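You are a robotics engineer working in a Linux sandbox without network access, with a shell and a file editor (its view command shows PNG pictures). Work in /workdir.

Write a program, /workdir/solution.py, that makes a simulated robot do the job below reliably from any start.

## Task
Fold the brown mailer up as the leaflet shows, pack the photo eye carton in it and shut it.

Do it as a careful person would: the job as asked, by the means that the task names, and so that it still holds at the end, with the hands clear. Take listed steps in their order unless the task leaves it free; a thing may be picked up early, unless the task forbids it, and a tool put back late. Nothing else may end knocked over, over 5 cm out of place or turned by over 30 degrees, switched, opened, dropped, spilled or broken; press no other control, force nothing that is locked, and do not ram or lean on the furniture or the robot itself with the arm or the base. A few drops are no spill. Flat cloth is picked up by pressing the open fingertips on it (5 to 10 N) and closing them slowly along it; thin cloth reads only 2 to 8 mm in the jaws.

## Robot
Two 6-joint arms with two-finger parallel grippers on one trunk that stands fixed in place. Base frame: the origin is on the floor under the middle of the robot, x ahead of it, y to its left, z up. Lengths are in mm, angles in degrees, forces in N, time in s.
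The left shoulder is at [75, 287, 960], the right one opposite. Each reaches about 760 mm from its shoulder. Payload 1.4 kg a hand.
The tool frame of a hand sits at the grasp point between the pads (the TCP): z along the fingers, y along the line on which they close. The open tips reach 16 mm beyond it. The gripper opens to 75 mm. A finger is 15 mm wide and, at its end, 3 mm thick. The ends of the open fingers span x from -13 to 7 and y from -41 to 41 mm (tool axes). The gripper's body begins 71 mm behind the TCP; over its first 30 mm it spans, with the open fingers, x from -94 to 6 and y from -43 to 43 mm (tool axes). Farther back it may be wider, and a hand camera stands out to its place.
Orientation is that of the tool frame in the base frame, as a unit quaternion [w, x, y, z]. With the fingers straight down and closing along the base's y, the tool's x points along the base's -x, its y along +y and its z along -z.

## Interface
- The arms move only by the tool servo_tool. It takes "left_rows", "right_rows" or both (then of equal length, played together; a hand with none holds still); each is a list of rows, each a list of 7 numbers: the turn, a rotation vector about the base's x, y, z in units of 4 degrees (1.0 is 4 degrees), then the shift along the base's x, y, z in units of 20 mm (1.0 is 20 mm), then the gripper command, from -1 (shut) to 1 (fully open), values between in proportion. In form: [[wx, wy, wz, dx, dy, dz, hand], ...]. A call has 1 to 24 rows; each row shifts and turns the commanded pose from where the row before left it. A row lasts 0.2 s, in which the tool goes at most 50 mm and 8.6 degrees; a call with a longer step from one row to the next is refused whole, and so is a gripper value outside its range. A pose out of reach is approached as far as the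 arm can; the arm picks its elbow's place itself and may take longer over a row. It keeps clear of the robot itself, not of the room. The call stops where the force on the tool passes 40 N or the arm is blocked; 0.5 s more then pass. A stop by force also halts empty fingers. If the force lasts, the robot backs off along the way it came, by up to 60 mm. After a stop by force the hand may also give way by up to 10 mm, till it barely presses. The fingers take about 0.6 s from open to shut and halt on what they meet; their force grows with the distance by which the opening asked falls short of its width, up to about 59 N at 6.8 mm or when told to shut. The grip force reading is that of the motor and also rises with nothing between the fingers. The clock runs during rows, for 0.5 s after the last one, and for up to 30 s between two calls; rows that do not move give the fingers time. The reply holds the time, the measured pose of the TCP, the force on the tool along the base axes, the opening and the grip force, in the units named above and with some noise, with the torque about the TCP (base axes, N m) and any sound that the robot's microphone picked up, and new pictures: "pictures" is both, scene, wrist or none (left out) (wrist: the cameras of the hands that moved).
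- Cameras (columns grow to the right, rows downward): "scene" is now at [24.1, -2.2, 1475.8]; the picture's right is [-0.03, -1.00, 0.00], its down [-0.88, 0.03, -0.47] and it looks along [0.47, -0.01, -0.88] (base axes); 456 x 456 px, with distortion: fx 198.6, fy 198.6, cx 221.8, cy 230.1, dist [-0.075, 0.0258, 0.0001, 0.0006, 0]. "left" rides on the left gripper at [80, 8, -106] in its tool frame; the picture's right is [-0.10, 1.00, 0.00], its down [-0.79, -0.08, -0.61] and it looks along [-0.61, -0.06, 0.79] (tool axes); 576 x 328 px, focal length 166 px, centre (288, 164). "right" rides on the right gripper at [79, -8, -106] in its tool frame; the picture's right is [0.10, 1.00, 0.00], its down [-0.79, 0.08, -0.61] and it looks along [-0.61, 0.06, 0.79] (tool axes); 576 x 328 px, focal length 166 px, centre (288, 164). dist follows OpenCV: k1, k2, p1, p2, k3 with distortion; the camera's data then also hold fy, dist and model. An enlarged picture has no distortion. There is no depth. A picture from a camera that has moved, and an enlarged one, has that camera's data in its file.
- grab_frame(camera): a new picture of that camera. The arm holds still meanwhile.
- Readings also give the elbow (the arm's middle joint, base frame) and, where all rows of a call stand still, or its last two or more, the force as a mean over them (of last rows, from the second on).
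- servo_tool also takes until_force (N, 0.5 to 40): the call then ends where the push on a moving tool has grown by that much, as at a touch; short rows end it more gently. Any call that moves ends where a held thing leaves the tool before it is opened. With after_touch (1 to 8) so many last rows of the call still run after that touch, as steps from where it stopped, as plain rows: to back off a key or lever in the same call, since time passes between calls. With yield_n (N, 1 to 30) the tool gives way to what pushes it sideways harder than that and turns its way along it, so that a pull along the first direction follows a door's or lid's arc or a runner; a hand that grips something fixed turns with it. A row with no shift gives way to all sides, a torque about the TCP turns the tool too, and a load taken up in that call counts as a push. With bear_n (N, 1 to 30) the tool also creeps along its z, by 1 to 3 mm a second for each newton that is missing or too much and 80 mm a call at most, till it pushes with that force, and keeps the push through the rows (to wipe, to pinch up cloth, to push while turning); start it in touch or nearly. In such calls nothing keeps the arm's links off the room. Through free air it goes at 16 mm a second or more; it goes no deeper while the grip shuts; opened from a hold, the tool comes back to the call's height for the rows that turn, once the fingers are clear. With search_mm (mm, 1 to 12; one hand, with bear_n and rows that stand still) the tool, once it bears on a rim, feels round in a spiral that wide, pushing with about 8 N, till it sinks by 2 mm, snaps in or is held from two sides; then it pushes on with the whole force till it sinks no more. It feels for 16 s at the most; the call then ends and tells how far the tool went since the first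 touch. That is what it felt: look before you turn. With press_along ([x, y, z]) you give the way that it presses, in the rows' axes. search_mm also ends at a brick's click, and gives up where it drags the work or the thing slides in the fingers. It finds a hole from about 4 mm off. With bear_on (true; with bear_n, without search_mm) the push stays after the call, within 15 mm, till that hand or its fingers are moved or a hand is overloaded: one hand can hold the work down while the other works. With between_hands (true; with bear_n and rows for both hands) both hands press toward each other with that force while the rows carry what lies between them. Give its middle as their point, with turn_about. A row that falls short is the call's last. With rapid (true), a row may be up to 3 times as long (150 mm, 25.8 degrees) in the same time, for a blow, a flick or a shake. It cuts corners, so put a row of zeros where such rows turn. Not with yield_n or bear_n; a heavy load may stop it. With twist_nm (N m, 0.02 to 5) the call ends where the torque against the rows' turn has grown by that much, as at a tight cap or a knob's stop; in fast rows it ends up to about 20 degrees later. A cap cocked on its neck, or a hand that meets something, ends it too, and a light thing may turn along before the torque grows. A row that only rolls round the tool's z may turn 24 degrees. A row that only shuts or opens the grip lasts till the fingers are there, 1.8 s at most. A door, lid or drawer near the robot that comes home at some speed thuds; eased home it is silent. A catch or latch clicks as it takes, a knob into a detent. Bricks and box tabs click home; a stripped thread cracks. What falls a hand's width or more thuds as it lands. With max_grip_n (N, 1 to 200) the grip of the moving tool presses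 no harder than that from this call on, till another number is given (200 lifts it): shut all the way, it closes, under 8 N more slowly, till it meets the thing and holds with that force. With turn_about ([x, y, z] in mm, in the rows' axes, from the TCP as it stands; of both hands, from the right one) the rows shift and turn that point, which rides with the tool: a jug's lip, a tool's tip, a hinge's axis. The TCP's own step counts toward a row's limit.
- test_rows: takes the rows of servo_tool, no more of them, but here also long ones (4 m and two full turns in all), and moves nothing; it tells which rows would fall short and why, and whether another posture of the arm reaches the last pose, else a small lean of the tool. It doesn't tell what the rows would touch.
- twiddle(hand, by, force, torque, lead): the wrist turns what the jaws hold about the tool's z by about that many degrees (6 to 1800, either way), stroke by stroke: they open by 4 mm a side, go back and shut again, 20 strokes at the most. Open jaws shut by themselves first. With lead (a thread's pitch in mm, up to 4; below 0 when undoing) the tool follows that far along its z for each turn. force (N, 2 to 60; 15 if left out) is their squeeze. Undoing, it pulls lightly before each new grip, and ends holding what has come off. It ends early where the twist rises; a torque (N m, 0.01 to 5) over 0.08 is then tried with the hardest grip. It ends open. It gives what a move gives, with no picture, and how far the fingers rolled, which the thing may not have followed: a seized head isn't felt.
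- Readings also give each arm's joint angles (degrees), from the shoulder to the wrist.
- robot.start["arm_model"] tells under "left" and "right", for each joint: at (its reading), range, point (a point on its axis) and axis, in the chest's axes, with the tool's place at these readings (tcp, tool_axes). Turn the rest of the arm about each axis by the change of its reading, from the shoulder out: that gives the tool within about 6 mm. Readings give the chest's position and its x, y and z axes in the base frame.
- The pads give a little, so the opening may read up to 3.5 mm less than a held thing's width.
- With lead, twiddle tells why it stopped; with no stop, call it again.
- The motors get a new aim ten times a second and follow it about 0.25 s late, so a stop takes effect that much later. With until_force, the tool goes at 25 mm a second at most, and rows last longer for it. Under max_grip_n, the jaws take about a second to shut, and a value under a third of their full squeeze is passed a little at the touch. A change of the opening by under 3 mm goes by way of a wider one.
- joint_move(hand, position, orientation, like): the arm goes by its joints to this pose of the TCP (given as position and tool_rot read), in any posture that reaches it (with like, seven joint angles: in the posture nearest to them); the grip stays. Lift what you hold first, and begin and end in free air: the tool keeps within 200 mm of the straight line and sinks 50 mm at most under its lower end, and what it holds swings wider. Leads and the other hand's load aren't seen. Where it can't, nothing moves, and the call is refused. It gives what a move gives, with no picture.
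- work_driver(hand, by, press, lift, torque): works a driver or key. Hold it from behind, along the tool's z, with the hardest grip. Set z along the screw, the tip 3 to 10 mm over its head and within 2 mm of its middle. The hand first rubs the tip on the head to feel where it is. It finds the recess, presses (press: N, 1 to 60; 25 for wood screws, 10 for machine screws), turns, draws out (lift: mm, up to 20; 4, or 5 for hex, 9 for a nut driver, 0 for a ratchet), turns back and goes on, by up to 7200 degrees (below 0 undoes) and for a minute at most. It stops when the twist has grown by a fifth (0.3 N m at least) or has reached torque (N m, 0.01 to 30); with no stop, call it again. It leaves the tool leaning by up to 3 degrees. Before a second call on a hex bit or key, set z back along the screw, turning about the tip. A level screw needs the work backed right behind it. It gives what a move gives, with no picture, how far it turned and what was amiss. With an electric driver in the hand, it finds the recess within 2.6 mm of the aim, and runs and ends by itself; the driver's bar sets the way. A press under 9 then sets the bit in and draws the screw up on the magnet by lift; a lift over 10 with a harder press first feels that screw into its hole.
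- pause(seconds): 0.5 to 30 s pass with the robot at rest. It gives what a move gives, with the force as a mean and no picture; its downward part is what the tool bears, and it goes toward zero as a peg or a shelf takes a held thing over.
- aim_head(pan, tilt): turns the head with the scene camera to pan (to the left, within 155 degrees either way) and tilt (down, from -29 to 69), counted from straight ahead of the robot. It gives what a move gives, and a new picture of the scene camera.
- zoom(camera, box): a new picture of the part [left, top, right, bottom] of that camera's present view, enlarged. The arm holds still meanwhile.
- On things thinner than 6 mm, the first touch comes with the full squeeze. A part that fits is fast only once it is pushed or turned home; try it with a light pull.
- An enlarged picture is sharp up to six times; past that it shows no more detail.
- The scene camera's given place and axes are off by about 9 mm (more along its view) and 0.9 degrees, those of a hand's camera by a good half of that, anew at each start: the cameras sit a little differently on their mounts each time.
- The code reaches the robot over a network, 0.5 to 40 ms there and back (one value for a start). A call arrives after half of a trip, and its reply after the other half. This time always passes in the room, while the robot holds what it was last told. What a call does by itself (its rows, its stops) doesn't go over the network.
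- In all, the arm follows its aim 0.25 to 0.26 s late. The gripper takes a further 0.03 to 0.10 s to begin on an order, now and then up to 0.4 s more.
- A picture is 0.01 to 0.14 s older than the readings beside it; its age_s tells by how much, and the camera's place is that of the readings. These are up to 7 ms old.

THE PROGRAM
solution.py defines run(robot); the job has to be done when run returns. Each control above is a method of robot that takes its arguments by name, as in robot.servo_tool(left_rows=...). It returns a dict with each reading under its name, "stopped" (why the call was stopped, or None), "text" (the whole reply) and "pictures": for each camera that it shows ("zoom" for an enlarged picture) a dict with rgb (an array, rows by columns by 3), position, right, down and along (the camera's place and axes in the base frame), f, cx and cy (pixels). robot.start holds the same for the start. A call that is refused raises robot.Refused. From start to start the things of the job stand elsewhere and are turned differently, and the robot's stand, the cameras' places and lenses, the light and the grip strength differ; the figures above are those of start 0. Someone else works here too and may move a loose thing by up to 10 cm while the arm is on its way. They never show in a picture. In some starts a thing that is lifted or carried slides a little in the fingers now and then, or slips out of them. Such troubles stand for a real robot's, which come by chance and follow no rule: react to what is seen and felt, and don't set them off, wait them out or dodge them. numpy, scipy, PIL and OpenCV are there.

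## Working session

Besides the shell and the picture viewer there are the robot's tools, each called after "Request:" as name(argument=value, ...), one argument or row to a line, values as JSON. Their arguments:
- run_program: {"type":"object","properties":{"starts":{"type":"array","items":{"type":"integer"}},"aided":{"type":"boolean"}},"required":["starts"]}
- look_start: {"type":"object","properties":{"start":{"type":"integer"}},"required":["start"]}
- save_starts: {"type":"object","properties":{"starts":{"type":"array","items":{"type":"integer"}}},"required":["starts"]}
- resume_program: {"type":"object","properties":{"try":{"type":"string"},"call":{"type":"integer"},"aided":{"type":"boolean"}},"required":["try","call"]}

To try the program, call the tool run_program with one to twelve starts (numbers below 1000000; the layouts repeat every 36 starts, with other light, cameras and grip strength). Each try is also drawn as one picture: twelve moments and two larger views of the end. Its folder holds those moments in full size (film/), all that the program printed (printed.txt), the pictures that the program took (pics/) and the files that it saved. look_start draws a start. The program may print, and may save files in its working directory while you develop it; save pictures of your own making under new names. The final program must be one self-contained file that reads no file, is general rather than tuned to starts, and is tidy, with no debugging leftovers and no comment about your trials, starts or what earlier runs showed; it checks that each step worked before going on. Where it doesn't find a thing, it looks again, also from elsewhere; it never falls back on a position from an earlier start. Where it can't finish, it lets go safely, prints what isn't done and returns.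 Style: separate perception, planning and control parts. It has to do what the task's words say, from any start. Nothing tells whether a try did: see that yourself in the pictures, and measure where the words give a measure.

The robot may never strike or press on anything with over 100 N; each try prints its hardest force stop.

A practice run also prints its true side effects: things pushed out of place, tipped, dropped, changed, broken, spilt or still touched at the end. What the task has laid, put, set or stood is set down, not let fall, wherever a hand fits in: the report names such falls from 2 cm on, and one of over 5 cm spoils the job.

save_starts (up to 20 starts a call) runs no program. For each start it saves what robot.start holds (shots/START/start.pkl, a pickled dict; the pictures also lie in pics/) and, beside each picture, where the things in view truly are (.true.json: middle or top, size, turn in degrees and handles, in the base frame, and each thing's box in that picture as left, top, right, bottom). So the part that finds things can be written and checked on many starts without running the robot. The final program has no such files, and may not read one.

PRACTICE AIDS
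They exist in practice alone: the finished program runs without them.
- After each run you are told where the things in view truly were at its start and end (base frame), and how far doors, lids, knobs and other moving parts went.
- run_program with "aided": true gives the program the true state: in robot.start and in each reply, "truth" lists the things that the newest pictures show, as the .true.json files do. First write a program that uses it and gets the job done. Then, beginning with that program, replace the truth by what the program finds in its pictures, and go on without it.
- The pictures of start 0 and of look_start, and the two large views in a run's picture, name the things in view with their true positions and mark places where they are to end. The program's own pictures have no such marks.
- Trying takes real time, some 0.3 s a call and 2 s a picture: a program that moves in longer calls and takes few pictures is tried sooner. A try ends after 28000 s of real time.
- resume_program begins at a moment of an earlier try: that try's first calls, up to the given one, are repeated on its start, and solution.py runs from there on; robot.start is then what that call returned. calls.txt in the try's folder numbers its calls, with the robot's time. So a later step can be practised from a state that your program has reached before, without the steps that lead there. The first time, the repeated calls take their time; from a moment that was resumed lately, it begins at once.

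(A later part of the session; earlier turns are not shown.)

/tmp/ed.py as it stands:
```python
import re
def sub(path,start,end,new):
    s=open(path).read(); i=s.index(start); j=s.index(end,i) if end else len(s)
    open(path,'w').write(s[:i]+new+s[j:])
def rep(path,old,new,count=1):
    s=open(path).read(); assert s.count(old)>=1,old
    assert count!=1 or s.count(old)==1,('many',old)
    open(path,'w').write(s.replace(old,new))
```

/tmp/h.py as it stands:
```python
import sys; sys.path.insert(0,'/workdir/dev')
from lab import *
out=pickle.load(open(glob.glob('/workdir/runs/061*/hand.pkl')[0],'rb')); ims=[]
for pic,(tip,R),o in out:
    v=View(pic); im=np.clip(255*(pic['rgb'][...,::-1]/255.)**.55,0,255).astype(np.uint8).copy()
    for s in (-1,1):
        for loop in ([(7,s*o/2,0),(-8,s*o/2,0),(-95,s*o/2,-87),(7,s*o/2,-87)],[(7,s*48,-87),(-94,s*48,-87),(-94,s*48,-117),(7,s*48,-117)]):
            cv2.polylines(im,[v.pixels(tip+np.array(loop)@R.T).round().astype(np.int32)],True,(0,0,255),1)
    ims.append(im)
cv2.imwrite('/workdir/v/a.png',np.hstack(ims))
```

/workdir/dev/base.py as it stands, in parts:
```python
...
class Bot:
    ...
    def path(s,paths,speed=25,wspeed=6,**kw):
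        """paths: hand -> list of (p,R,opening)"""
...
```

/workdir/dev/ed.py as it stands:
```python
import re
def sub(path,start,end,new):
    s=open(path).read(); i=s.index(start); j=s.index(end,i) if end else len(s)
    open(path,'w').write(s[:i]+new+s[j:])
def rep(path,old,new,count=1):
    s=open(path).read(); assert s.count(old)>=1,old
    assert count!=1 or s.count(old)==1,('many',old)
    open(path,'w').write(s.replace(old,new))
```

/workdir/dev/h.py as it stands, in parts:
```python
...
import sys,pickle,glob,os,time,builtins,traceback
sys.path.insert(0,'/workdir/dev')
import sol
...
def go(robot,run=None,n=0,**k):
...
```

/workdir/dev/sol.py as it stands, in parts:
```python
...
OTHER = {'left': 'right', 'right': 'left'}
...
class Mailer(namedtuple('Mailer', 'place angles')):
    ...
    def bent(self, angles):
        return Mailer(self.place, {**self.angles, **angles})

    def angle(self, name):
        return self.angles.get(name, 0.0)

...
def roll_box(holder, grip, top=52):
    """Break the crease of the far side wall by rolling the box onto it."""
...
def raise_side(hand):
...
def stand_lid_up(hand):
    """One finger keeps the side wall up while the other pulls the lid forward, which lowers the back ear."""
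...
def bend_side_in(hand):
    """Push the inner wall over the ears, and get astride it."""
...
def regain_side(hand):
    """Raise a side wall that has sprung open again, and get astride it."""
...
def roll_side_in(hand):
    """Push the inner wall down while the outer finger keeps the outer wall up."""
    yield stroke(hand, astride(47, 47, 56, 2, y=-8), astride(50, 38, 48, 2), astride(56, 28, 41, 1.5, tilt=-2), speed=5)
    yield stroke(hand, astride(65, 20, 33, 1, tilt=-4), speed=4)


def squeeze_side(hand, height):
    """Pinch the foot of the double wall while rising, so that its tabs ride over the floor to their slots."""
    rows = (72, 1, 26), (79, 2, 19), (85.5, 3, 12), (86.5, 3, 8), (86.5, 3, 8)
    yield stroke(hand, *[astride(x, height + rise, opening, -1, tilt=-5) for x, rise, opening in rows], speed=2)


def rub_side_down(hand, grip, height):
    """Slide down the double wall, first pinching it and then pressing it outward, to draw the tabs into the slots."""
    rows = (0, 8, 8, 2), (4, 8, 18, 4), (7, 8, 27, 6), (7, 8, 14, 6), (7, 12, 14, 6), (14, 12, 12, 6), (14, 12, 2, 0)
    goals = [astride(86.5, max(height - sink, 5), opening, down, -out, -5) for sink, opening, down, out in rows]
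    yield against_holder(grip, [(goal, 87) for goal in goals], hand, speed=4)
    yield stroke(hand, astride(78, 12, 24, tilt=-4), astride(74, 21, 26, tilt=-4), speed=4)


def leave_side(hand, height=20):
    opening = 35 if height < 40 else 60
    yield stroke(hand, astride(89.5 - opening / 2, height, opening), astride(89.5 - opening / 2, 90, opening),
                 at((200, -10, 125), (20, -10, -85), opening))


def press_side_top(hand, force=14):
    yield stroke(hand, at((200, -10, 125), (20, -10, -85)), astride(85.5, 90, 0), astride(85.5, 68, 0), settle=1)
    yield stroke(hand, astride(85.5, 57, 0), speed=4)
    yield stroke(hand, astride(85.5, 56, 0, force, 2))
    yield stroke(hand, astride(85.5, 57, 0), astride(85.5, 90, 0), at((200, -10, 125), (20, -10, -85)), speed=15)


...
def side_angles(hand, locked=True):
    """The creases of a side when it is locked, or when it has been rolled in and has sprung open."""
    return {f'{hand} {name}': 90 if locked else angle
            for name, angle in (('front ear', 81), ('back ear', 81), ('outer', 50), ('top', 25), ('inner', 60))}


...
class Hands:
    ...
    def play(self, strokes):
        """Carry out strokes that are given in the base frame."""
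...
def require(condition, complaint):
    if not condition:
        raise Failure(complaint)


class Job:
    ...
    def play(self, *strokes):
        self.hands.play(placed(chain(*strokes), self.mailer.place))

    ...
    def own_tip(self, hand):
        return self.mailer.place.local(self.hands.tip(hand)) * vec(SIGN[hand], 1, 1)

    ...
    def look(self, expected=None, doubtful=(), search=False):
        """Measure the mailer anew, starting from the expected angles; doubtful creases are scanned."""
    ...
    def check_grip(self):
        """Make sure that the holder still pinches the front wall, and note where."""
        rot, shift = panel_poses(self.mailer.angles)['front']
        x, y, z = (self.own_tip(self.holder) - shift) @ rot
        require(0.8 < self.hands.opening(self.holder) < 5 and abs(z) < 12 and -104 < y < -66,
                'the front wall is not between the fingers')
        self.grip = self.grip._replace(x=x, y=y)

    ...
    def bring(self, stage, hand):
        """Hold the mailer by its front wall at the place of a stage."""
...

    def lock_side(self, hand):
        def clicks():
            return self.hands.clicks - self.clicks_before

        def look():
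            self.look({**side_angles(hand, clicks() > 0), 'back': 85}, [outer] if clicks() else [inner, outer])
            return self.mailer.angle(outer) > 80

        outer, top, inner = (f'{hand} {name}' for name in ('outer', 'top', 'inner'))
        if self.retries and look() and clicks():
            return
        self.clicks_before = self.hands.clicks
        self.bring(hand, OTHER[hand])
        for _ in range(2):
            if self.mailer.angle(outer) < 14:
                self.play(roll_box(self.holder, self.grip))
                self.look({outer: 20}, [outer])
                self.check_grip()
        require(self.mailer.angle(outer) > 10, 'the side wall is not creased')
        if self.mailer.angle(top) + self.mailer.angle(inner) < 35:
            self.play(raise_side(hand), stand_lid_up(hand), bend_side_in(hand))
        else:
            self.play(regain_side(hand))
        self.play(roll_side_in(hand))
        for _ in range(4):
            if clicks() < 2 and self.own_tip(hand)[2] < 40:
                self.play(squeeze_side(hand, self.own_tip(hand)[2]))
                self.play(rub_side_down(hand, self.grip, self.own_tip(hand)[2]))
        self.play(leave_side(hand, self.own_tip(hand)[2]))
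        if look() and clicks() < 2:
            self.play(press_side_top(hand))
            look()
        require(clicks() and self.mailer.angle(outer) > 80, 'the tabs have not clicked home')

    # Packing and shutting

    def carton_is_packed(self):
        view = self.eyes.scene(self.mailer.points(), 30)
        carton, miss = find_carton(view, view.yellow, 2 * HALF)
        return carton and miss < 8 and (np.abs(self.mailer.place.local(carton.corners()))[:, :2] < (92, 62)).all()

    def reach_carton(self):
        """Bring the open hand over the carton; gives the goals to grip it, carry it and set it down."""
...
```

```bash
cd /workdir && python3 - <<'EOF'
import sys; sys.path.insert(0,'/workdir/dev')
from ed import *
J='src/h_job.py'
rep(J,"self.mailer.angle(inner) < 35:","self.mailer.angle(inner) < 22:")
rep(J,"""        if self.retries and look() and clicks():
            return
        self.clicks_before = self.hands.clicks
        self.bring""","""        if not (self.retries and look() and clicks()):
            self.clicks_before = self.hands.clicks
            self.bring""")
s=open(J).read()
i=s.index("    def lock_side(self, hand):"); j=s.index("    # Packing and shutting")
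s=s[:i]+'''    def clicks(self):
        """How many tabs of the present side wall have been heard to click home."""
        return self.hands.clicks - self.clicks_before

    def side_stands(self, hand):
        scanned = [f'{hand} outer'] if self.clicks() else [f'{hand} inner', f'{hand} outer']
        self.look({**side_angles(hand, self.clicks() > 0), 'back': 85}, scanned)
        return self.mailer.angle(f'{hand} outer') > 80

    def fold_side(self, hand):
        outer, top, inner = (f'{hand} {name}' for name in ('outer', 'top', 'inner'))
        self.bring(hand, OTHER[hand])
        for _ in range(2):
            if self.mailer.angle(outer) < 14:
                self.play(roll_box(self.holder, self.grip))
                self.look({outer: 20}, [outer])
                self.check_grip()
        require(self.mailer.angle(outer) > 10, 'the side wall is not creased')
        if self.mailer.angle(top) + self.mailer.angle(inner) < 22:
            self.play(raise_side(hand), stand_lid_up(hand), bend_side_in(hand))
        else:
            self.play(regain_side(hand))
        self.play(roll_side_in(hand))
        for _ in range(4):
            if self.clicks() < 2 and self.own_tip(hand)[2] < 40:
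                self.play(squeeze_side(hand, self.own_tip(hand)[2]))
                self.play(rub_side_down(hand, self.grip, self.own_tip(hand)[2]))
        self.play(leave_side(hand, self.own_tip(hand)[2]))

    def lock_side(self, hand):
        if not (self.retries and self.side_stands(hand) and self.clicks()):
            self.clicks_before = self.hands.clicks
            self.fold_side(hand)
        if self.side_stands(hand) and self.clicks() < 2:
            self.play(press_side_top(hand))
            self.side_stands(hand)
        require(self.clicks() and self.mailer.angle(f'{hand} outer') > 80, 'the tabs have not clicked home')
        self.mailer = self.mailer.bent(side_angles(hand))

'''+s[j:]
open(J,'w').write(s)
EOF
python3 build.py && python3 -m pyflakes dev/sol.py 2>/dev/null | head; cat > solution.py <<'EOF'
import sys; sys.path.insert(0,'/workdir/dev')
from h import *
def run(robot):
    go(robot,tries=4,verbose=('raise_front','lock_side_l','lock_side_r','fold_wing_l','fold_wing_r'))
EOF
cp solution.py stub_batch.py
```

```text
2365 lines
```

Request:
run_program(
  starts=[40,41,47,51,49,72,75,80,82,86,89,79],
  aided=true,
)

```text
start 40: the program ran to its end; ended at 827 s after 475 calls; force stops 0; side effects: none; picture: runs/133_start40/film.png
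truly, at the start (base frame, mm): brown mailer middle [377.0, 166.0, 731.0], turned -13.0 degrees; photo eye carton middle [664.0, -98.0, 743.0], turned 39.0 degrees; brown mailer inside top [378.0, 170.0, 733.0], turned -13.0 degrees; brown mailer back wall middle [395.0, 247.0, 731.0], turned to -0.0 degrees (shut 90.0, open 0.0); brown mailer lid middle [413.0, 326.0, 731.0], turned to -0.0 degrees (shut 90.0, open 0.0); brown mailer left back ear middle [283.0, 271.0, 731.0], turned to 0.0 degrees (shut 90.0, open 0.0); brown mailer left lid wing middle [315.0, 349.0, 731.0], turned to 0.0 degrees (shut 90.0, open 0.0); brown mailer left outer wall middle [260.0, 192.0, 731.0], turned to -0.0 degrees (shut 90.0, open 0.0); brown mailer left wall top middle [231.0, 199.0, 731.0], turned to 0.0 degrees (shut 90.0, open 0.0); brown mailer right back ear middle [507.0, 220.0, 731.0], turned to 0.0 degrees (shut 90.0, open 0.0); brown mailer tuck flap middle [430.0, 402.0, 731.0], turned to -0.0 degrees (shut 90.0, open 0.0); brown mailer right lid wing middle [512.0, 305.0, 731.0], turned to 0.0 degrees (shut 90.0, open 0.0); brown mailer left inner wall middle [202.0, 205.0, 731.0], turned to 0.0 degrees (shut 90.0, open 0.0); brown mailer front wall middle [359.0, 85.0, 731.0], turned to 0.0 degrees (shut 90.0, open 0.0); brown mailer right outer wall middle [494.0, 139.0, 731.0], turned to -0.0 degrees (shut 90.0, open 0.0); brown mailer left front ear middle [247.0, 111.0, 731.0], turned to -0.0 degrees (shut 90.0, open 0.0)
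truly, at the end (base frame, mm): brown mailer middle [407.0, 99.0, 731.0], turned -94.0 degrees; brown mailer left front ear middle [381.0, 191.0, 757.0], turned to 89.5 degrees (shut 90.0, open 0.0); brown mailer left wall top middle [413.0, 189.0, 785.0], turned to 84.6 degrees (shut 90.0, open 0.0); brown mailer left outer wall middle [413.0, 192.0, 758.0], turned to 89.5 degrees (shut 90.0, open 0.0); brown mailer left inner wall middle [413.0, 185.0, 759.0], turned to 94.6 degrees (shut 90.0, open 0.0); brown mailer left lid wing middle [412.0, 180.0, 763.0], turned to 90.4 degrees (shut 90.0, open 0.0); brown mailer left back ear middle [444.0, 187.0, 756.0], turned to 89.5 degrees (shut 90.0, open 0.0); brown mailer front wall middle [350.0, 102.0, 758.0], turned to 88.2 degrees (shut 90.0, open 0.0); brown mailer tuck flap middle [354.0, 102.0, 757.0], turned to 88.6 degrees (shut 90.0, open 0.0); brown mailer lid middle [408.0, 99.0, 782.0], turned to 90.9 degrees (shut 90.0, open 0.0)
truly, parts that move: brown mailer back wall turns from 90 (shut) to 0 (open) degrees: -0 at the start, -0.1 to 149.8 on the way, 91.4 at the end; brown mailer lid turns from 90 (shut) to 0 (open) degrees: -0 at the start, -38.5 to 91 on the way, 90.9 at the end; brown mailer left back ear turns from 90 (shut) to 0 (open) degrees: 0 at the start, -28.4 to 152.7 on the way, 89.5 at the end; brown mailer left lid wing turns from 90 (shut) to 0 (open) degrees: 0 at the start, 0 to 172 on the way, 90.4 at the end; brown mailer left outer wall turns from 90 (shut) to 0 (open) degrees: -0 at the start, -0 to 90.5 on the way, 89.5 at the end; brown mailer left wall top turns from 90 (shut) to 0 (open) degrees: 0 at the start, 0 to 98.6 on the way, 84.6 at the end; brown mailer right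 back ear turns from 90 (shut) to 0 (open) degrees: 0 at the start, -13.3 to 153.7 on the way, 89.5 at the end; brown mailer tuck flap turns from 90 (shut) to 0 (open) degrees: -0 at the start, -0 to 114.1 on the way, 88.6 at the end

start 41: the program ran to its end; ended at 833 s after 477 calls; force stops 0; side effects: none; picture: runs/133_start41/film.png
truly, at the start (base frame, mm): brown mailer middle [404.0, 133.0, 731.0], turned -58.0 degrees; photo eye carton middle [579.0, -113.0, 743.0], turned -149.0 degrees; brown mailer inside top [408.0, 135.0, 733.0], turned -58.0 degrees; brown mailer left wall top middle [326.0, 261.0, 731.0], turned to 0.0 degrees (shut 90.0, open 0.0); brown mailer left outer wall middle [342.0, 235.0, 731.0], turned to -0.0 degrees (shut 90.0, open 0.0); brown mailer left inner wall middle [311.0, 286.0, 731.0], turned to 0.0 degrees (shut 90.0, open 0.0); brown mailer left front ear middle [275.0, 188.0, 731.0], turned to -0.0 degrees (shut 90.0, open 0.0); brown mailer left back ear middle [414.0, 273.0, 731.0], turned to 0.0 degrees (shut 90.0, open 0.0); brown mailer front wall middle [334.0, 90.0, 731.0], turned to 0.0 degrees (shut 90.0, open 0.0); brown mailer back wall middle [475.0, 176.0, 731.0], turned to -0.0 degrees (shut 90.0, open 0.0); brown mailer left lid wing middle [493.0, 306.0, 731.0], turned to 0.0 degrees (shut 90.0, open 0.0); brown mailer lid middle [545.0, 219.0, 731.0], turned to -0.0 degrees (shut 90.0, open 0.0); brown mailer right outer wall middle [467.0, 31.0, 731.0], turned to -0.0 degrees (shut 90.0, open 0.0); brown mailer right front ear middle [395.0, -8.0, 731.0], turned to -0.0 degrees (shut 90.0, open 0.0); brown mailer right back ear middle [534.0, 78.0, 731.0], turned to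 0.0 degrees (shut 90.0, open 0.0); brown mailer right wall top middle [483.0, 5.0, 731.0], turned to 0.0 degrees (shut 90.0, open 0.0)
truly, at the end (base frame, mm): brown mailer middle [368.0, 59.0, 731.0], turned -84.0 degrees; brown mailer inside top [372.0, 60.0, 733.0], turned -84.0 degrees; brown mailer left wall top middle [359.0, 149.0, 785.0], turned to 89.1 degrees (shut 90.0, open 0.0); brown mailer left front ear middle [326.0, 146.0, 758.0], turned to 89.4 degrees (shut 90.0, open 0.0); leaflet middle [592.0, 483.0, 863.0], turned -42.0 degrees; brown mailer left outer wall middle [359.0, 152.0, 758.0], turned to 89.5 degrees (shut 90.0, open 0.0); brown mailer left inner wall middle [359.0, 145.0, 759.0], turned to 90.1 degrees (shut 90.0, open 0.0); brown mailer left lid wing middle [360.0, 140.0, 763.0], turned to 92.1 degrees (shut 90.0, open 0.0); brown mailer left back ear middle [390.0, 152.0, 756.0], turned to 89.5 degrees (shut 90.0, open 0.0)
truly, parts that move: brown mailer left wall top turns from 90 (shut) to 0 (open) degrees: 0 at the start, 0 to 98.6 on the way, 89.1 at the end; brown mailer left outer wall turns from 90 (shut) to 0 (open) degrees: -0 at the start, -0 to 90.5 on the way, 89.5 at the end; brown mailer left inner wall turns from 90 (shut) to 0 (open) degrees: 0 at the start, 0 to 110.7 on the way, 90.1 at the end; brown mailer left front ear turns from 90 (shut) to 0 (open) degrees: -0 at the start, -29.5 to 158 on the way, 89.4 at the end; brown mailer left back ear turns from 90 (shut) to 0 (open) degrees: 0 at the start, -27.2 to 149.8 on the way, 89.5 at the end; brown mailer front wall turns from 90 (shut) to 0 (open) degrees: 0 at the start, -0.1 to 147.8 on the way, 85.8 at the end; brown mailer back wall turns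 from 90 (shut) to 0 (open) degrees: -0 at the start, -0.1 to 149.3 on the way, 91.4 at the end; brown mailer left lid wing turns from 90 (shut) to 0 (open) degrees: 0 at the start, 0 to 172 on the way, 92.1 at the end

start 47: the program ran to its end; ended at 774 s after 455 calls; force stops 0; side effects: none; picture: runs/133_start47/film.png
truly, at the start (base frame, mm): brown mailer middle [360.0, -55.0, 731.0], turned -55.0 degrees; photo eye carton middle [531.0, -270.0, 743.0], turned 168.0 degrees; brown mailer inside top [363.0, -53.0, 733.0], turned -55.0 degrees; brown mailer left wall top middle [273.0, 67.0, 731.0], turned to 0.0 degrees (shut 90.0, open 0.0); brown mailer left outer wall middle [290.0, 43.0, 731.0], turned to -0.0 degrees (shut 90.0, open 0.0); brown mailer left inner wall middle [256.0, 91.0, 731.0], turned to 0.0 degrees (shut 90.0, open 0.0); brown mailer left front ear middle [227.0, -8.0, 731.0], turned to -0.0 degrees (shut 90.0, open 0.0); brown mailer left back ear middle [360.0, 86.0, 731.0], turned to 0.0 degrees (shut 90.0, open 0.0); brown mailer front wall middle [292.0, -103.0, 731.0], turned to 0.0 degrees (shut 90.0, open 0.0); brown mailer back wall middle [428.0, -7.0, 731.0], turned to -0.0 degrees (shut 90.0, open 0.0); brown mailer left lid wing middle [437.0, 123.0, 731.0], turned to 0.0 degrees (shut 90.0, open 0.0); brown mailer lid middle [494.0, 40.0, 731.0], turned to -0.0 degrees (shut 90.0, open 0.0); brown mailer right outer wall middle [429.0, -153.0, 731.0], turned to -0.0 degrees (shut 90.0, open 0.0); brown mailer right front ear middle [359.0, -196.0, 731.0], turned to -0.0 degrees (shut 90.0, open 0.0); brown mailer right back ear middle [493.0, -101.0, 731.0], turned to 0.0 degrees (shut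 90.0, open 0.0); brown mailer right wall top middle [446.0, -177.0, 731.0], turned to 0.0 degrees (shut 90.0, open 0.0)
truly, at the end (base frame, mm): brown mailer middle [367.0, 28.0, 731.0], turned -95.0 degrees; brown mailer inside top [371.0, 28.0, 733.0], turned -95.0 degrees; brown mailer right wall top middle [359.0, -62.0, 785.0], turned to 86.1 degrees (shut 90.0, open 0.0); brown mailer left front ear middle [343.0, 121.0, 757.0], turned to 89.5 degrees (shut 90.0, open 0.0); brown mailer left wall top middle [376.0, 118.0, 785.0], turned to 83.8 degrees (shut 90.0, open 0.0); brown mailer right front ear middle [327.0, -59.0, 757.0], turned to 89.5 degrees (shut 90.0, open 0.0); brown mailer right outer wall middle [359.0, -65.0, 758.0], turned to 89.5 degrees (shut 90.0, open 0.0); brown mailer left outer wall middle [376.0, 121.0, 758.0], turned to 89.5 degrees (shut 90.0, open 0.0); brown mailer right inner wall middle [359.0, -58.0, 759.0], turned to 93.1 degrees (shut 90.0, open 0.0); brown mailer right lid wing middle [360.0, -54.0, 763.0], turned to 89.9 degrees (shut 90.0, open 0.0); brown mailer left inner wall middle [375.0, 114.0, 759.0], turned to 95.3 degrees (shut 90.0, open 0.0); brown mailer right back ear middle [390.0, -65.0, 756.0], turned to 89.5 degrees (shut 90.0, open 0.0); brown mailer left lid wing middle [375.0, 109.0, 763.0], turned to 92.4 degrees (shut 90.0, open 0.0); leaflet middle [609.0, 299.0, 863.0], turned -38.0 degrees
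truly, parts that move: brown mailer left wall top turns from 90 (shut) to 0 (open) degrees: 0 at the start, 0 to 98 on the way, 83.8 at the end; brown mailer left outer wall turns from 90 (shut) to 0 (open) degrees: -0 at the start, -0 to 90.5 on the way, 89.5 at the end; brown mailer left inner wall turns from 90 (shut) to 0 (open) degrees: 0 at the start, 0 to 111 on the way, 95.3 at the end; brown mailer left front ear turns from 90 (shut) to 0 (open) degrees: -0 at the start, -29.4 to 160.8 on the way, 89.5 at the end; brown mailer left back ear turns from 90 (shut) to 0 (open) degrees: 0 at the start, -30 to 147.1 on the way, 89.5 at the end; brown mailer front wall turns from 90 (shut) to 0 (open) degrees: 0 at the start, -4.9 to 147.8 on the way, 88.9 at the end; brown mailer back wall turns from 90 (shut) to 0 (open) degrees: -0 at the start, -0.1 to 150.1 on the way, 91.4 at the end; brown mailer left lid wing turns from 90 (shut) to 0 (open) degrees: 0 at the start, 0 to 172 on the way, 92.4 at the end

start 51: the program ran to its end; ended at 831 s after 483 calls; force stops 0; side effects: none; picture: runs/133_start51/film.png
truly, at the start (base frame, mm): brown mailer middle [346.0, 192.0, 731.0], turned -65.0 degrees; photo eye carton middle [676.0, -93.0, 743.0], turned -143.0 degrees; brown mailer inside top [349.0, 193.0, 733.0], turned -65.0 degrees; brown mailer left outer wall middle [295.0, 301.0, 731.0], turned to -0.0 degrees (shut 90.0, open 0.0); brown mailer left wall top middle [283.0, 328.0, 731.0], turned to 0.0 degrees (shut 90.0, open 0.0); brown mailer left back ear middle [372.0, 330.0, 731.0], turned to 0.0 degrees (shut 90.0, open 0.0); brown mailer left inner wall middle [271.0, 354.0, 731.0], turned to 0.0 degrees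 (shut 90.0, open 0.0); brown mailer left front ear middle [224.0, 262.0, 731.0], turned to -0.0 degrees (shut 90.0, open 0.0); brown mailer back wall middle [421.0, 227.0, 731.0], turned to -0.0 degrees (shut 90.0, open 0.0); brown mailer left lid wing middle [454.0, 353.0, 731.0], turned to 0.0 degrees (shut 90.0, open 0.0); brown mailer front wall middle [271.0, 157.0, 731.0], turned to 0.0 degrees (shut 90.0, open 0.0); brown mailer lid middle [495.0, 261.0, 731.0], turned to -0.0 degrees (shut 90.0, open 0.0); brown mailer tuck flap middle [566.0, 293.0, 731.0], turned to -0.0 degrees (shut 90.0, open 0.0); brown mailer right back ear middle [468.0, 122.0, 731.0], turned to 0.0 degrees (shut 90.0, open 0.0); brown mailer right outer wall middle [396.0, 83.0, 731.0], turned to -0.0 degrees (shut 90.0, open 0.0); brown mailer right lid wing middle [538.0, 169.0, 731.0], turned to 0.0 degrees (shut 90.0, open 0.0)
truly, at the end (base frame, mm): brown mailer middle [383.0, 122.0, 731.0], turned -91.0 degrees; brown mailer inside top [387.0, 122.0, 733.0], turned -91.0 degrees; brown mailer left front ear middle [353.0, 213.0, 758.0], turned to 89.5 degrees (shut 90.0, open 0.0); brown mailer left wall top middle [385.0, 213.0, 784.0], turned to 92.9 degrees (shut 90.0, open 0.0); brown mailer left outer wall middle [386.0, 216.0, 758.0], turned to 89.5 degrees (shut 90.0, open 0.0); brown mailer left inner wall middle [385.0, 209.0, 758.0], turned to 86.3 degrees (shut 90.0, open 0.0); brown mailer left lid wing middle [385.0, 202.0, 763.0], turned to 96.6 degrees (shut 90.0, open 0.0); brown mailer left back ear middle [417.0, 212.0, 756.0], turned to 89.5 degrees (shut 90.0, open 0.0); brown mailer front wall middle [326.0, 124.0, 758.0], turned to 87.5 degrees (shut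 90.0, open 0.0); brown mailer tuck flap middle [329.0, 124.0, 757.0], turned to 88.6 degrees (shut 90.0, open 0.0); brown mailer lid middle [384.0, 122.0, 782.0], turned to 90.9 degrees (shut 90.0, open 0.0)
truly, parts that move: brown mailer left outer wall turns from 90 (shut) to 0 (open) degrees: -0 at the start, -0.1 to 90.5 on the way, 89.5 at the end; brown mailer left wall top turns from 90 (shut) to 0 (open) degrees: 0 at the start, 0 to 98.6 on the way, 92.9 at the end; brown mailer left back ear turns from 90 (shut) to 0 (open) degrees: 0 at the start, -35.1 to 151.4 on the way, 89.5 at the end; brown mailer left inner wall turns from 90 (shut) to 0 (open) degrees: 0 at the start, 0 to 111.1 on the way, 86.3 at the end; brown mailer left front ear turns from 90 (shut) to 0 (open) degrees: -0 at the start, -19 to 157.6 on the way, 89.5 at the end; brown mailer back wall turns from 90 (shut) to 0 (open) degrees: -0 at the start, -0.1 to 151.3 on the way, 91.4 at the end; brown mailer left lid wing turns from 90 (shut) to 0 (open) degrees: 0 at the start, 0 to 172 on the way, 96.6 at the end; brown mailer front wall turns from 90 (shut) to 0 (open) degrees: 0 at the start, -9.6 to 143.8 on the way, 87.5 at the end

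start 49: the program ran to its end; ended at 837 s after 467 calls; force stops 0; side effects: none; picture: runs/133_start49/film.png
truly, at the start (base frame, mm): brown mailer middle [393.0, 168.0, 731.0], turned -80.0 degrees; photo eye carton middle [558.0, -59.0, 743.0], turned -128.0 degrees; brown mailer inside top [397.0, 168.0, 733.0], turned -80.0 degrees; brown mailer left front ear middle [293.0, 267.0, 731.0], turned to -0.0 degrees (shut 90.0, open 0.0); brown mailer front wall middle [312.0, 154.0, 731.0], turned to 0.0 degrees (shut 90.0, open 0.0); brown mailer left outer wall middle [373.0, 286.0, 731.0], turned to -0.0 degrees (shut 90.0, open 0.0); brown mailer left wall top middle [368.0, 315.0, 731.0], turned to 0.0 degrees (shut 90.0, open 0.0); brown mailer left inner wall middle [363.0, 344.0, 731.0], turned to 0.0 degrees (shut 90.0, open 0.0); brown mailer left back ear middle [454.0, 295.0, 731.0], turned to 0.0 degrees (shut 90.0, open 0.0); brown mailer back wall middle [475.0, 182.0, 731.0], turned to -0.0 degrees (shut 90.0, open 0.0); brown mailer right front ear middle [332.0, 41.0, 731.0], turned to -0.0 degrees (shut 90.0, open 0.0); brown mailer right outer wall middle [414.0, 49.0, 731.0], turned to -0.0 degrees (shut 90.0, open 0.0); brown mailer right wall top middle [419.0, 20.0, 731.0], turned to 0.0 degrees (shut 90.0, open 0.0); brown mailer left lid wing middle [540.0, 296.0, 731.0], turned to 0.0 degrees (shut 90.0, open 0.0); brown mailer right back ear middle [493.0, 69.0, 731.0], turned to 0.0 degrees (shut 90.0, open 0.0); brown mailer lid middle [556.0, 196.0, 731.0], turned to -0.0 degrees (shut 90.0, open 0.0)
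truly, at the end (base frame, mm): brown mailer middle [380.0, 128.0, 731.0], turned -91.0 degrees; photo eye carton middle [377.0, 112.0, 746.0], turned -92.0 degrees; brown mailer inside top [384.0, 128.0, 733.0], turned -91.0 degrees; leaflet middle [503.0, 535.0, 863.0], turned -27.0 degrees; brown mailer left wall top middle [382.0, 218.0, 784.0], turned to 92.9 degrees (shut 90.0, open 0.0); brown mailer left front ear middle [349.0, 219.0, 758.0], turned to 89.5 degrees (shut 90.0, open 0.0); brown mailer left outer wall middle [382.0, 222.0, 758.0], turned to 89.5 degrees (shut 90.0, open 0.0); brown mailer left inner wall middle [382.0, 215.0, 758.0], turned to 86.3 degrees (shut 90.0, open 0.0); brown mailer left lid wing middle [382.0, 210.0, 763.0], turned to 89.2 degrees (shut 90.0, open 0.0); brown mailer left back ear middle [413.0, 217.0, 756.0], turned to 89.5 degrees (shut 90.0, open 0.0); brown mailer front wall middle [322.0, 130.0, 758.0], turned to 87.9 degrees (shut 90.0, open 0.0); brown mailer tuck flap middle [326.0, 130.0, 757.0], turned to 88.6 degrees (shut 90.0, open 0.0); brown mailer lid middle [380.0, 128.0, 782.0], turned to 90.9 degrees (shut 90.0, open 0.0); brown mailer back wall middle [436.0, 127.0, 758.0], turned to 91.4 degrees (shut 90.0, open 0.0)
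truly, parts that move: brown mailer left front ear turns from 90 (shut) to 0 (open) degrees: -0 at the start, -17.5 to 156.9 on the way, 89.5 at the end; brown mailer front wall turns from 90 (shut) to 0 (open) degrees: 0 at the start, -5.2 to 143.2 on the way, 87.9 at the end; brown mailer left outer wall turns from 90 (shut) to 0 (open) degrees: -0 at the start, -0 to 90.5 on the way, 89.5 at the end; brown mailer left wall top turns from 90 (shut) to 0 (open) degrees: 0 at the start, 0 to 98.7 on the way, 92.9 at the end; brown mailer left inner wall turns from 90 (shut) to 0 (open) degrees: 0 at the start, 0 to 108.6 on the way, 86.3 at the end; brown mailer left back ear turns from 90 (shut) to 0 (open) degrees: 0 at the start, -24.7 to 149.8 on the way, 89.5 at the end; brown mailer back wall turns from 90 (shut) to 0 (open) degrees: -0 at the start, -0.1 to 148.5 on the way, 91.4 at the end; brown mailer right front ear turns from 90 (shut) to 0 (open) degrees: -0 at the start, -17.5 to 158.4 on the way, 89.5 at the end

start 72: the program ran to its end; ended at 842 s after 461 calls; force stops 0; side effects: none; picture: runs/133_start72/film.png
truly, at the start (base frame, mm): brown mailer middle [348.0, 27.0, 731.0], turned -37.0 degrees; photo eye carton middle [558.0, -109.0, 743.0], turned 79.0 degrees; brown mailer inside top [350.0, 30.0, 733.0], turned -37.0 degrees; brown mailer left back ear middle [305.0, 161.0, 731.0], turned to 0.0 degrees (shut 90.0, open 0.0); brown mailer left outer wall middle [252.0, 98.0, 731.0], turned to -0.0 degrees (shut 90.0, open 0.0); brown mailer back wall middle [398.0, 93.0, 731.0], turned to -0.0 degrees (shut 90.0, open 0.0); brown mailer left wall top middle [228.0, 116.0, 731.0], turned to 0.0 degrees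 (shut 90.0, open 0.0); brown mailer left inner wall middle [204.0, 133.0, 731.0], turned to 0.0 degrees (shut 90.0, open 0.0); brown mailer left lid wing middle [365.0, 220.0, 731.0], turned to 0.0 degrees (shut 90.0, open 0.0); brown mailer left front ear middle [207.0, 29.0, 731.0], turned to -0.0 degrees (shut 90.0, open 0.0); brown mailer lid middle [446.0, 159.0, 731.0], turned to -0.0 degrees (shut 90.0, open 0.0); brown mailer front wall middle [299.0, -40.0, 731.0], turned to 0.0 degrees (shut 90.0, open 0.0); brown mailer right back ear middle [489.0, 24.0, 731.0], turned to 0.0 degrees (shut 90.0, open 0.0); brown mailer right outer wall middle [444.0, -45.0, 731.0], turned to -0.0 degrees (shut 90.0, open 0.0); brown mailer tuck flap middle [492.0, 221.0, 731.0], turned to -0.0 degrees (shut 90.0, open 0.0); brown mailer right lid wing middle [528.0, 99.0, 731.0], turned to 0.0 degrees (shut 90.0, open 0.0)
truly, at the end (base frame, mm): brown mailer middle [386.0, 52.0, 731.0], turned -92.0 degrees; brown mailer inside top [390.0, 52.0, 733.0], turned -92.0 degrees; brown mailer left front ear middle [356.0, 143.0, 758.0], turned to 89.5 degrees (shut 90.0, open 0.0); brown mailer left wall top middle [389.0, 142.0, 785.0], turned to 84.0 degrees (shut 90.0, open 0.0); brown mailer left outer wall middle [389.0, 145.0, 758.0], turned to 89.5 degrees (shut 90.0, open 0.0); brown mailer left inner wall middle [389.0, 138.0, 759.0], turned to 95.1 degrees (shut 90.0, open 0.0); brown mailer left lid wing middle [388.0, 134.0, 763.0], turned to 88.8 degrees (shut 90.0, open 0.0); brown mailer left back ear middle [420.0, 141.0, 756.0], turned to 89.5 degrees (shut 90.0, open 0.0)
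truly, parts that move: brown mailer left back ear turns from 90 (shut) to 0 (open) degrees: 0 at the start, -26.6 to 150.1 on the way, 89.5 at the end; brown mailer left outer wall turns from 90 (shut) to 0 (open) degrees: -0 at the start, -0 to 90.5 on the way, 89.5 at the end; brown mailer back wall turns from 90 (shut) to 0 (open) degrees: -0 at the start, -0.2 to 149.1 on the way, 91.4 at the end; brown mailer left wall top turns from 90 (shut) to 0 (open) degrees: 0 at the start, 0 to 98.3 on the way, 84 at the end; brown mailer left inner wall turns from 90 (shut) to 0 (open) degrees: 0 at the start, 0 to 111.2 on the way, 95.1 at the end; brown mailer left lid wing turns from 90 (shut) to 0 (open) degrees: 0 at the start, 0 to 163.2 on the way, 88.8 at the end; brown mailer left front ear turns from 90 (shut) to 0 (open) degrees: -0 at the start, -1.9 to 153 on the way, 89.5 at the end; brown mailer lid turns from 90 (shut) to 0 (open) degrees: -0 at the start, -41 to 91 on the way, 90.9 at the end

start 75: the program ran to its end; ended at 833 s after 487 calls; force stops 1, the hardest at 40 N; side effects: none; picture: runs/133_start75/film.png
truly, at the start (base frame, mm): brown mailer middle [381.0, -27.0, 731.0], turned -36.0 degrees; photo eye carton middle [602.0, -206.0, 743.0], turned 87.0 degrees; brown mailer inside top [383.0, -24.0, 733.0], turned -36.0 degrees; brown mailer left back ear middle [336.0, 106.0, 731.0], turned to 0.0 degrees (shut 90.0, open 0.0); brown mailer left outer wall middle [283.0, 43.0, 731.0], turned to -0.0 degrees (shut 90.0, open 0.0); brown mailer left wall top middle [259.0, 61.0, 731.0], turned to 0.0 degrees (shut 90.0, open 0.0); brown mailer left inner wall middle [235.0, 78.0, 731.0], turned to 0.0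 degrees (shut 90.0, open 0.0); brown mailer left lid wing middle [396.0, 166.0, 731.0], turned to 0.0 degrees (shut 90.0, open 0.0); brown mailer back wall middle [429.0, 40.0, 731.0], turned to -0.0 degrees (shut 90.0, open 0.0); brown mailer left front ear middle [240.0, -26.0, 731.0], turned to -0.0 degrees (shut 90.0, open 0.0); brown mailer lid middle [477.0, 106.0, 731.0], turned to -0.0 degrees (shut 90.0, open 0.0); brown mailer front wall middle [332.0, -94.0, 731.0], turned to 0.0 degrees (shut 90.0, open 0.0); brown mailer right front ear middle [426.0, -161.0, 731.0], turned to -0.0 degrees (shut 90.0, open 0.0); brown mailer tuck flap middle [523.0, 169.0, 731.0], turned to -0.0 degrees (shut 90.0, open 0.0); brown mailer right back ear middle [521.0, -28.0, 731.0], turned to 0.0 degrees (shut 90.0, open 0.0); brown mailer right outer wall middle [478.0, -98.0, 731.0], turned to -0.0 degrees (shut 90.0, open 0.0)
truly, at the end (base frame, mm): brown mailer middle [376.0, 22.0, 731.0], turned -89.0 degrees; photo eye carton middle [374.0, 5.0, 746.0], turned 90.0 degrees; brown mailer inside top [380.0, 22.0, 733.0], turned -89.0 degrees; brown mailer right wall top middle [377.0, -68.0, 785.0], turned to 85.3 degrees (shut 90.0, open 0.0); brown mailer right front ear middle [344.0, -68.0, 758.0], turned to 89.5 degrees (shut 90.0, open 0.0); brown mailer right outer wall middle [377.0, -71.0, 758.0], turned to 89.5 degrees (shut 90.0, open 0.0); brown mailer right inner wall middle [377.0, -64.0, 759.0], turned to 93.9 degrees (shut 90.0, open 0.0); brown mailer left wall top middle [375.0, 112.0, 784.0], turned to 92.8 degrees (shut 90.0, open 0.0); brown mailer left front ear middle [342.0, 112.0, 758.0], turned to 89.5 degrees (shut 90.0, open 0.0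); brown mailer right lid wing middle [377.0, -60.0, 763.0], turned to 89.3 degrees (shut 90.0, open 0.0); brown mailer left outer wall middle [375.0, 116.0, 758.0], turned to 89.5 degrees (shut 90.0, open 0.0); brown mailer right back ear middle [408.0, -68.0, 756.0], turned to 89.5 degrees (shut 90.0, open 0.0)
truly, parts that move: brown mailer left back ear turns from 90 (shut) to 0 (open) degrees: 0 at the start, -27.4 to 151.8 on the way, 89.5 at the end; brown mailer left outer wall turns from 90 (shut) to 0 (open) degrees: -0 at the start, -0 to 90.5 on the way, 89.5 at the end; brown mailer left wall top turns from 90 (shut) to 0 (open) degrees: 0 at the start, 0 to 99.1 on the way, 92.8 at the end; brown mailer left inner wall turns from 90 (shut) to 0 (open) degrees: 0 at the start, 0 to 110.4 on the way, 86.4 at the end; brown mailer left lid wing turns from 90 (shut) to 0 (open) degrees: 0 at the start, 0 to 172 on the way, 89.8 at the end; brown mailer back wall turns from 90 (shut) to 0 (open) degrees: -0 at the start, -0 to 149.2 on the way, 91.4 at the end; brown mailer left front ear turns from 90 (shut) to 0 (open) degrees: -0 at the start, -17 to 155.9 on the way, 89.5 at the end; brown mailer lid turns from 90 (shut) to 0 (open) degrees: -0 at the start, -40.9 to 91 on the way, 90.9 at the end

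start 80: the program ran to its end; ended at 1051 s after 606 calls; force stops 1, the hardest at 40 N; side effects: none; picture: runs/133_start80/film.png
truly, at the start (base frame, mm): brown mailer middle [393.0, -56.0, 731.0], turned -69.0 degrees; photo eye carton middle [570.0, -178.0, 743.0], turned -173.0 degrees; brown mailer inside top [397.0, -54.0, 733.0], turned -69.0 degrees; brown mailer left front ear middle [276.0, 21.0, 731.0], turned to -0.0 degrees (shut 90.0, open 0.0); brown mailer left wall top middle [339.0, 84.0, 731.0], turned to 0.0 degrees (shut 90.0, open 0.0); brown mailer left outer wall middle [350.0, 56.0, 731.0], turned to -0.0 degrees (shut 90.0, open 0.0); brown mailer left inner wall middle [328.0, 111.0, 731.0], turned to 0.0 degrees (shut 90.0, open 0.0); brown mailer front wall middle [316.0, -86.0, 731.0], turned to 0.0 degrees (shut 90.0, open 0.0); brown mailer left back ear middle [428.0, 81.0, 731.0], turned to 0.0 degrees (shut 90.0, open 0.0); brown mailer right front ear middle [358.0, -192.0, 731.0], turned to -0.0 degrees (shut 90.0, open 0.0); brown mailer right wall top middle [447.0, -196.0, 731.0], turned to 0.0 degrees (shut 90.0, open 0.0); brown mailer back wall middle [471.0, -26.0, 731.0], turned to -0.0 degrees (shut 90.0, open 0.0); brown mailer right outer wall middle [437.0, -168.0, 731.0], turned to -0.0 degrees (shut 90.0, open 0.0); brown mailer right inner wall middle [458.0, -223.0, 731.0], turned to 0.0 degrees (shut 90.0, open 0.0); brown mailer left lid wing middle [511.0, 98.0, 731.0], turned to 0.0 degrees (shut 90.0, open 0.0); brown mailer right back ear middle [511.0, -133.0, 731.0], turned to -0.0 degrees (shut 90.0, open 0.0)
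truly, at the end (base frame, mm): brown mailer middle [365.0, 24.0, 731.0], turned -96.0 degrees; brown mailer inside top [369.0, 24.0, 733.0], turned -96.0 degrees; brown mailer left front ear middle [340.0, 118.0, 759.0], turned to 89.4 degrees (shut 90.0, open 0.0); brown mailer left wall top middle [375.0, 114.0, 785.0], turned to 83.5 degrees (shut 90.0, open 0.0); leaflet middle [598.0, 313.0, 863.0], turned -46.0 degrees; brown mailer left outer wall middle [375.0, 117.0, 758.0], turned to 89.5 degrees (shut 90.0, open 0.0); brown mailer left inner wall middle [374.0, 110.0, 759.0], turned to 95.7 degrees (shut 90.0, open 0.0); brown mailer left lid wing middle [373.0, 105.0, 763.0], turned to 92.2 degrees (shut 90.0, open 0.0); brown mailer right wall top middle [356.0, -65.0, 785.0], turned to 83.1 degrees (shut 90.0, open 0.0); brown mailer right front ear middle [321.0, -62.0, 759.0], turned to 89.4 degrees (shut 90.0, open 0.0); brown mailer left back ear middle [405.0, 111.0, 756.0], turned to 89.5 degrees (shut 90.0, open 0.0); brown mailer right outer wall middle [355.0, -69.0, 758.0], turned to 89.5 degrees (shut 90.0, open 0.0)
truly, parts that move: brown mailer left front ear turns from 90 (shut) to 0 (open) degrees: -0 at the start, -31.4 to 157.5 on the way, 89.4 at the end; brown mailer left wall top turns from 90 (shut) to 0 (open) degrees: 0 at the start, 0 to 98.5 on the way, 83.5 at the end; brown mailer left outer wall turns from 90 (shut) to 0 (open) degrees: -0 at the start, -0.1 to 90.5 on the way, 89.5 at the end; brown mailer left inner wall turns from 90 (shut) to 0 (open) degrees: 0 at the start, 0 to 110.1 on the way, 95.7 at the end; brown mailer front wall turns from 90 (shut) to 0 (open) degrees: 0 at the start, 0 to 148.4 on the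 way, 83.8 at the end; brown mailer left back ear turns from 90 (shut) to 0 (open) degrees: 0 at the start, -25.7 to 146.7 on the way, 89.5 at the end; brown mailer right front ear turns from 90 (shut) to 0 (open) degrees: -0 at the start, -31.4 to 159.5 on the way, 89.4 at the end; brown mailer right wall top turns from 90 (shut) to 0 (open) degrees: 0 at the start, 0 to 99.4 on the way, 83.1 at the end

start 82: the program ran to its end; ended at 878 s after 501 calls; force stops 0; side effects: none; picture: runs/133_start82/film.png
truly, at the start (base frame, mm): brown mailer middle [376.0, 81.0, 731.0], turned 15.0 degrees; photo eye carton middle [524.0, -151.0, 743.0], turned -152.0 degrees; brown mailer inside top [375.0, 85.0, 733.0], turned 15.0 degrees; brown mailer tuck flap middle [315.0, 316.0, 731.0], turned to -0.0 degrees (shut 90.0, open 0.0); brown mailer lid middle [335.0, 240.0, 731.0], turned to -0.0 degrees (shut 90.0, open 0.0); brown mailer left lid wing middle [236.0, 216.0, 731.0], turned to 0.0 degrees (shut 90.0, open 0.0); brown mailer right lid wing middle [432.0, 267.0, 731.0], turned to 0.0 degrees (shut 90.0, open 0.0); brown mailer back wall middle [355.0, 162.0, 731.0], turned to -0.0 degrees (shut 90.0, open 0.0); leaflet middle [630.0, 386.0, 863.0], turned -32.0 degrees; brown mailer left back ear middle [245.0, 131.0, 731.0], turned to 0.0 degrees (shut 90.0, open 0.0)
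truly, at the end (base frame, mm): brown mailer middle [367.0, 63.0, 731.0], turned -84.0 degrees; brown mailer inside top [371.0, 63.0, 733.0], turned -84.0 degrees; brown mailer left wall top middle [357.0, 153.0, 785.0], turned to 82.9 degrees (shut 90.0, open 0.0); brown mailer left front ear middle [323.0, 149.0, 759.0], turned to 89.4 degrees (shut 90.0, open 0.0); brown mailer left outer wall middle [357.0, 156.0, 758.0], turned to 89.5 degrees (shut 90.0, open 0.0); brown mailer left inner wall middle [358.0, 149.0, 759.0], turned to 96.3 degrees (shut 90.0, open 0.0); brown mailer left lid wing middle [358.0, 144.0, 763.0], turned to 90.2 degrees (shut 90.0, open 0.0); brown mailer left back ear middle [388.0, 156.0, 756.0], turned to 89.5 degrees (shut 90.0, open 0.0); leaflet middle [630.0, 386.0, 863.0], turned -32.0 degrees
truly, parts that move: brown mailer tuck flap turns from 90 (shut) to 0 (open) degrees: -0 at the start, -0 to 117.8 on the way, 88.4 at the end; brown mailer lid turns from 90 (shut) to 0 (open) degrees: -0 at the start, -41.9 to 91 on the way, 90.9 at the end; brown mailer left lid wing turns from 90 (shut) to 0 (open) degrees: 0 at the start, 0 to 172 on the way, 90.2 at the end; brown mailer right lid wing turns from 90 (shut) to 0 (open) degrees: 0 at the start, -1.5 to 172 on the way, 89.1 at the end; brown mailer back wall turns from 90 (shut) to 0 (open) degrees: -0 at the start, -0.2 to 148.6 on the way, 91.4 at the end; brown mailer left back ear turns from 90 (shut) to 0 (open) degrees: 0 at the start, -25.7 to 148 on the way, 89.5 at the end; brown mailer right back ear turns from 90 (shut) to 0 (open) degrees: 0 at the start, -12.1 to 155.4 on the way, 89.5 at the end; brown mailer front wall turns from 90 (shut) to 0 (open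) degrees: 0 at the start, -5.2 to 137.7 on the way, 83.7 at the end

start 86: the program ran to its end; ended at 791 s after 469 calls; force stops 0; side effects: none; picture: runs/133_start86/film.png
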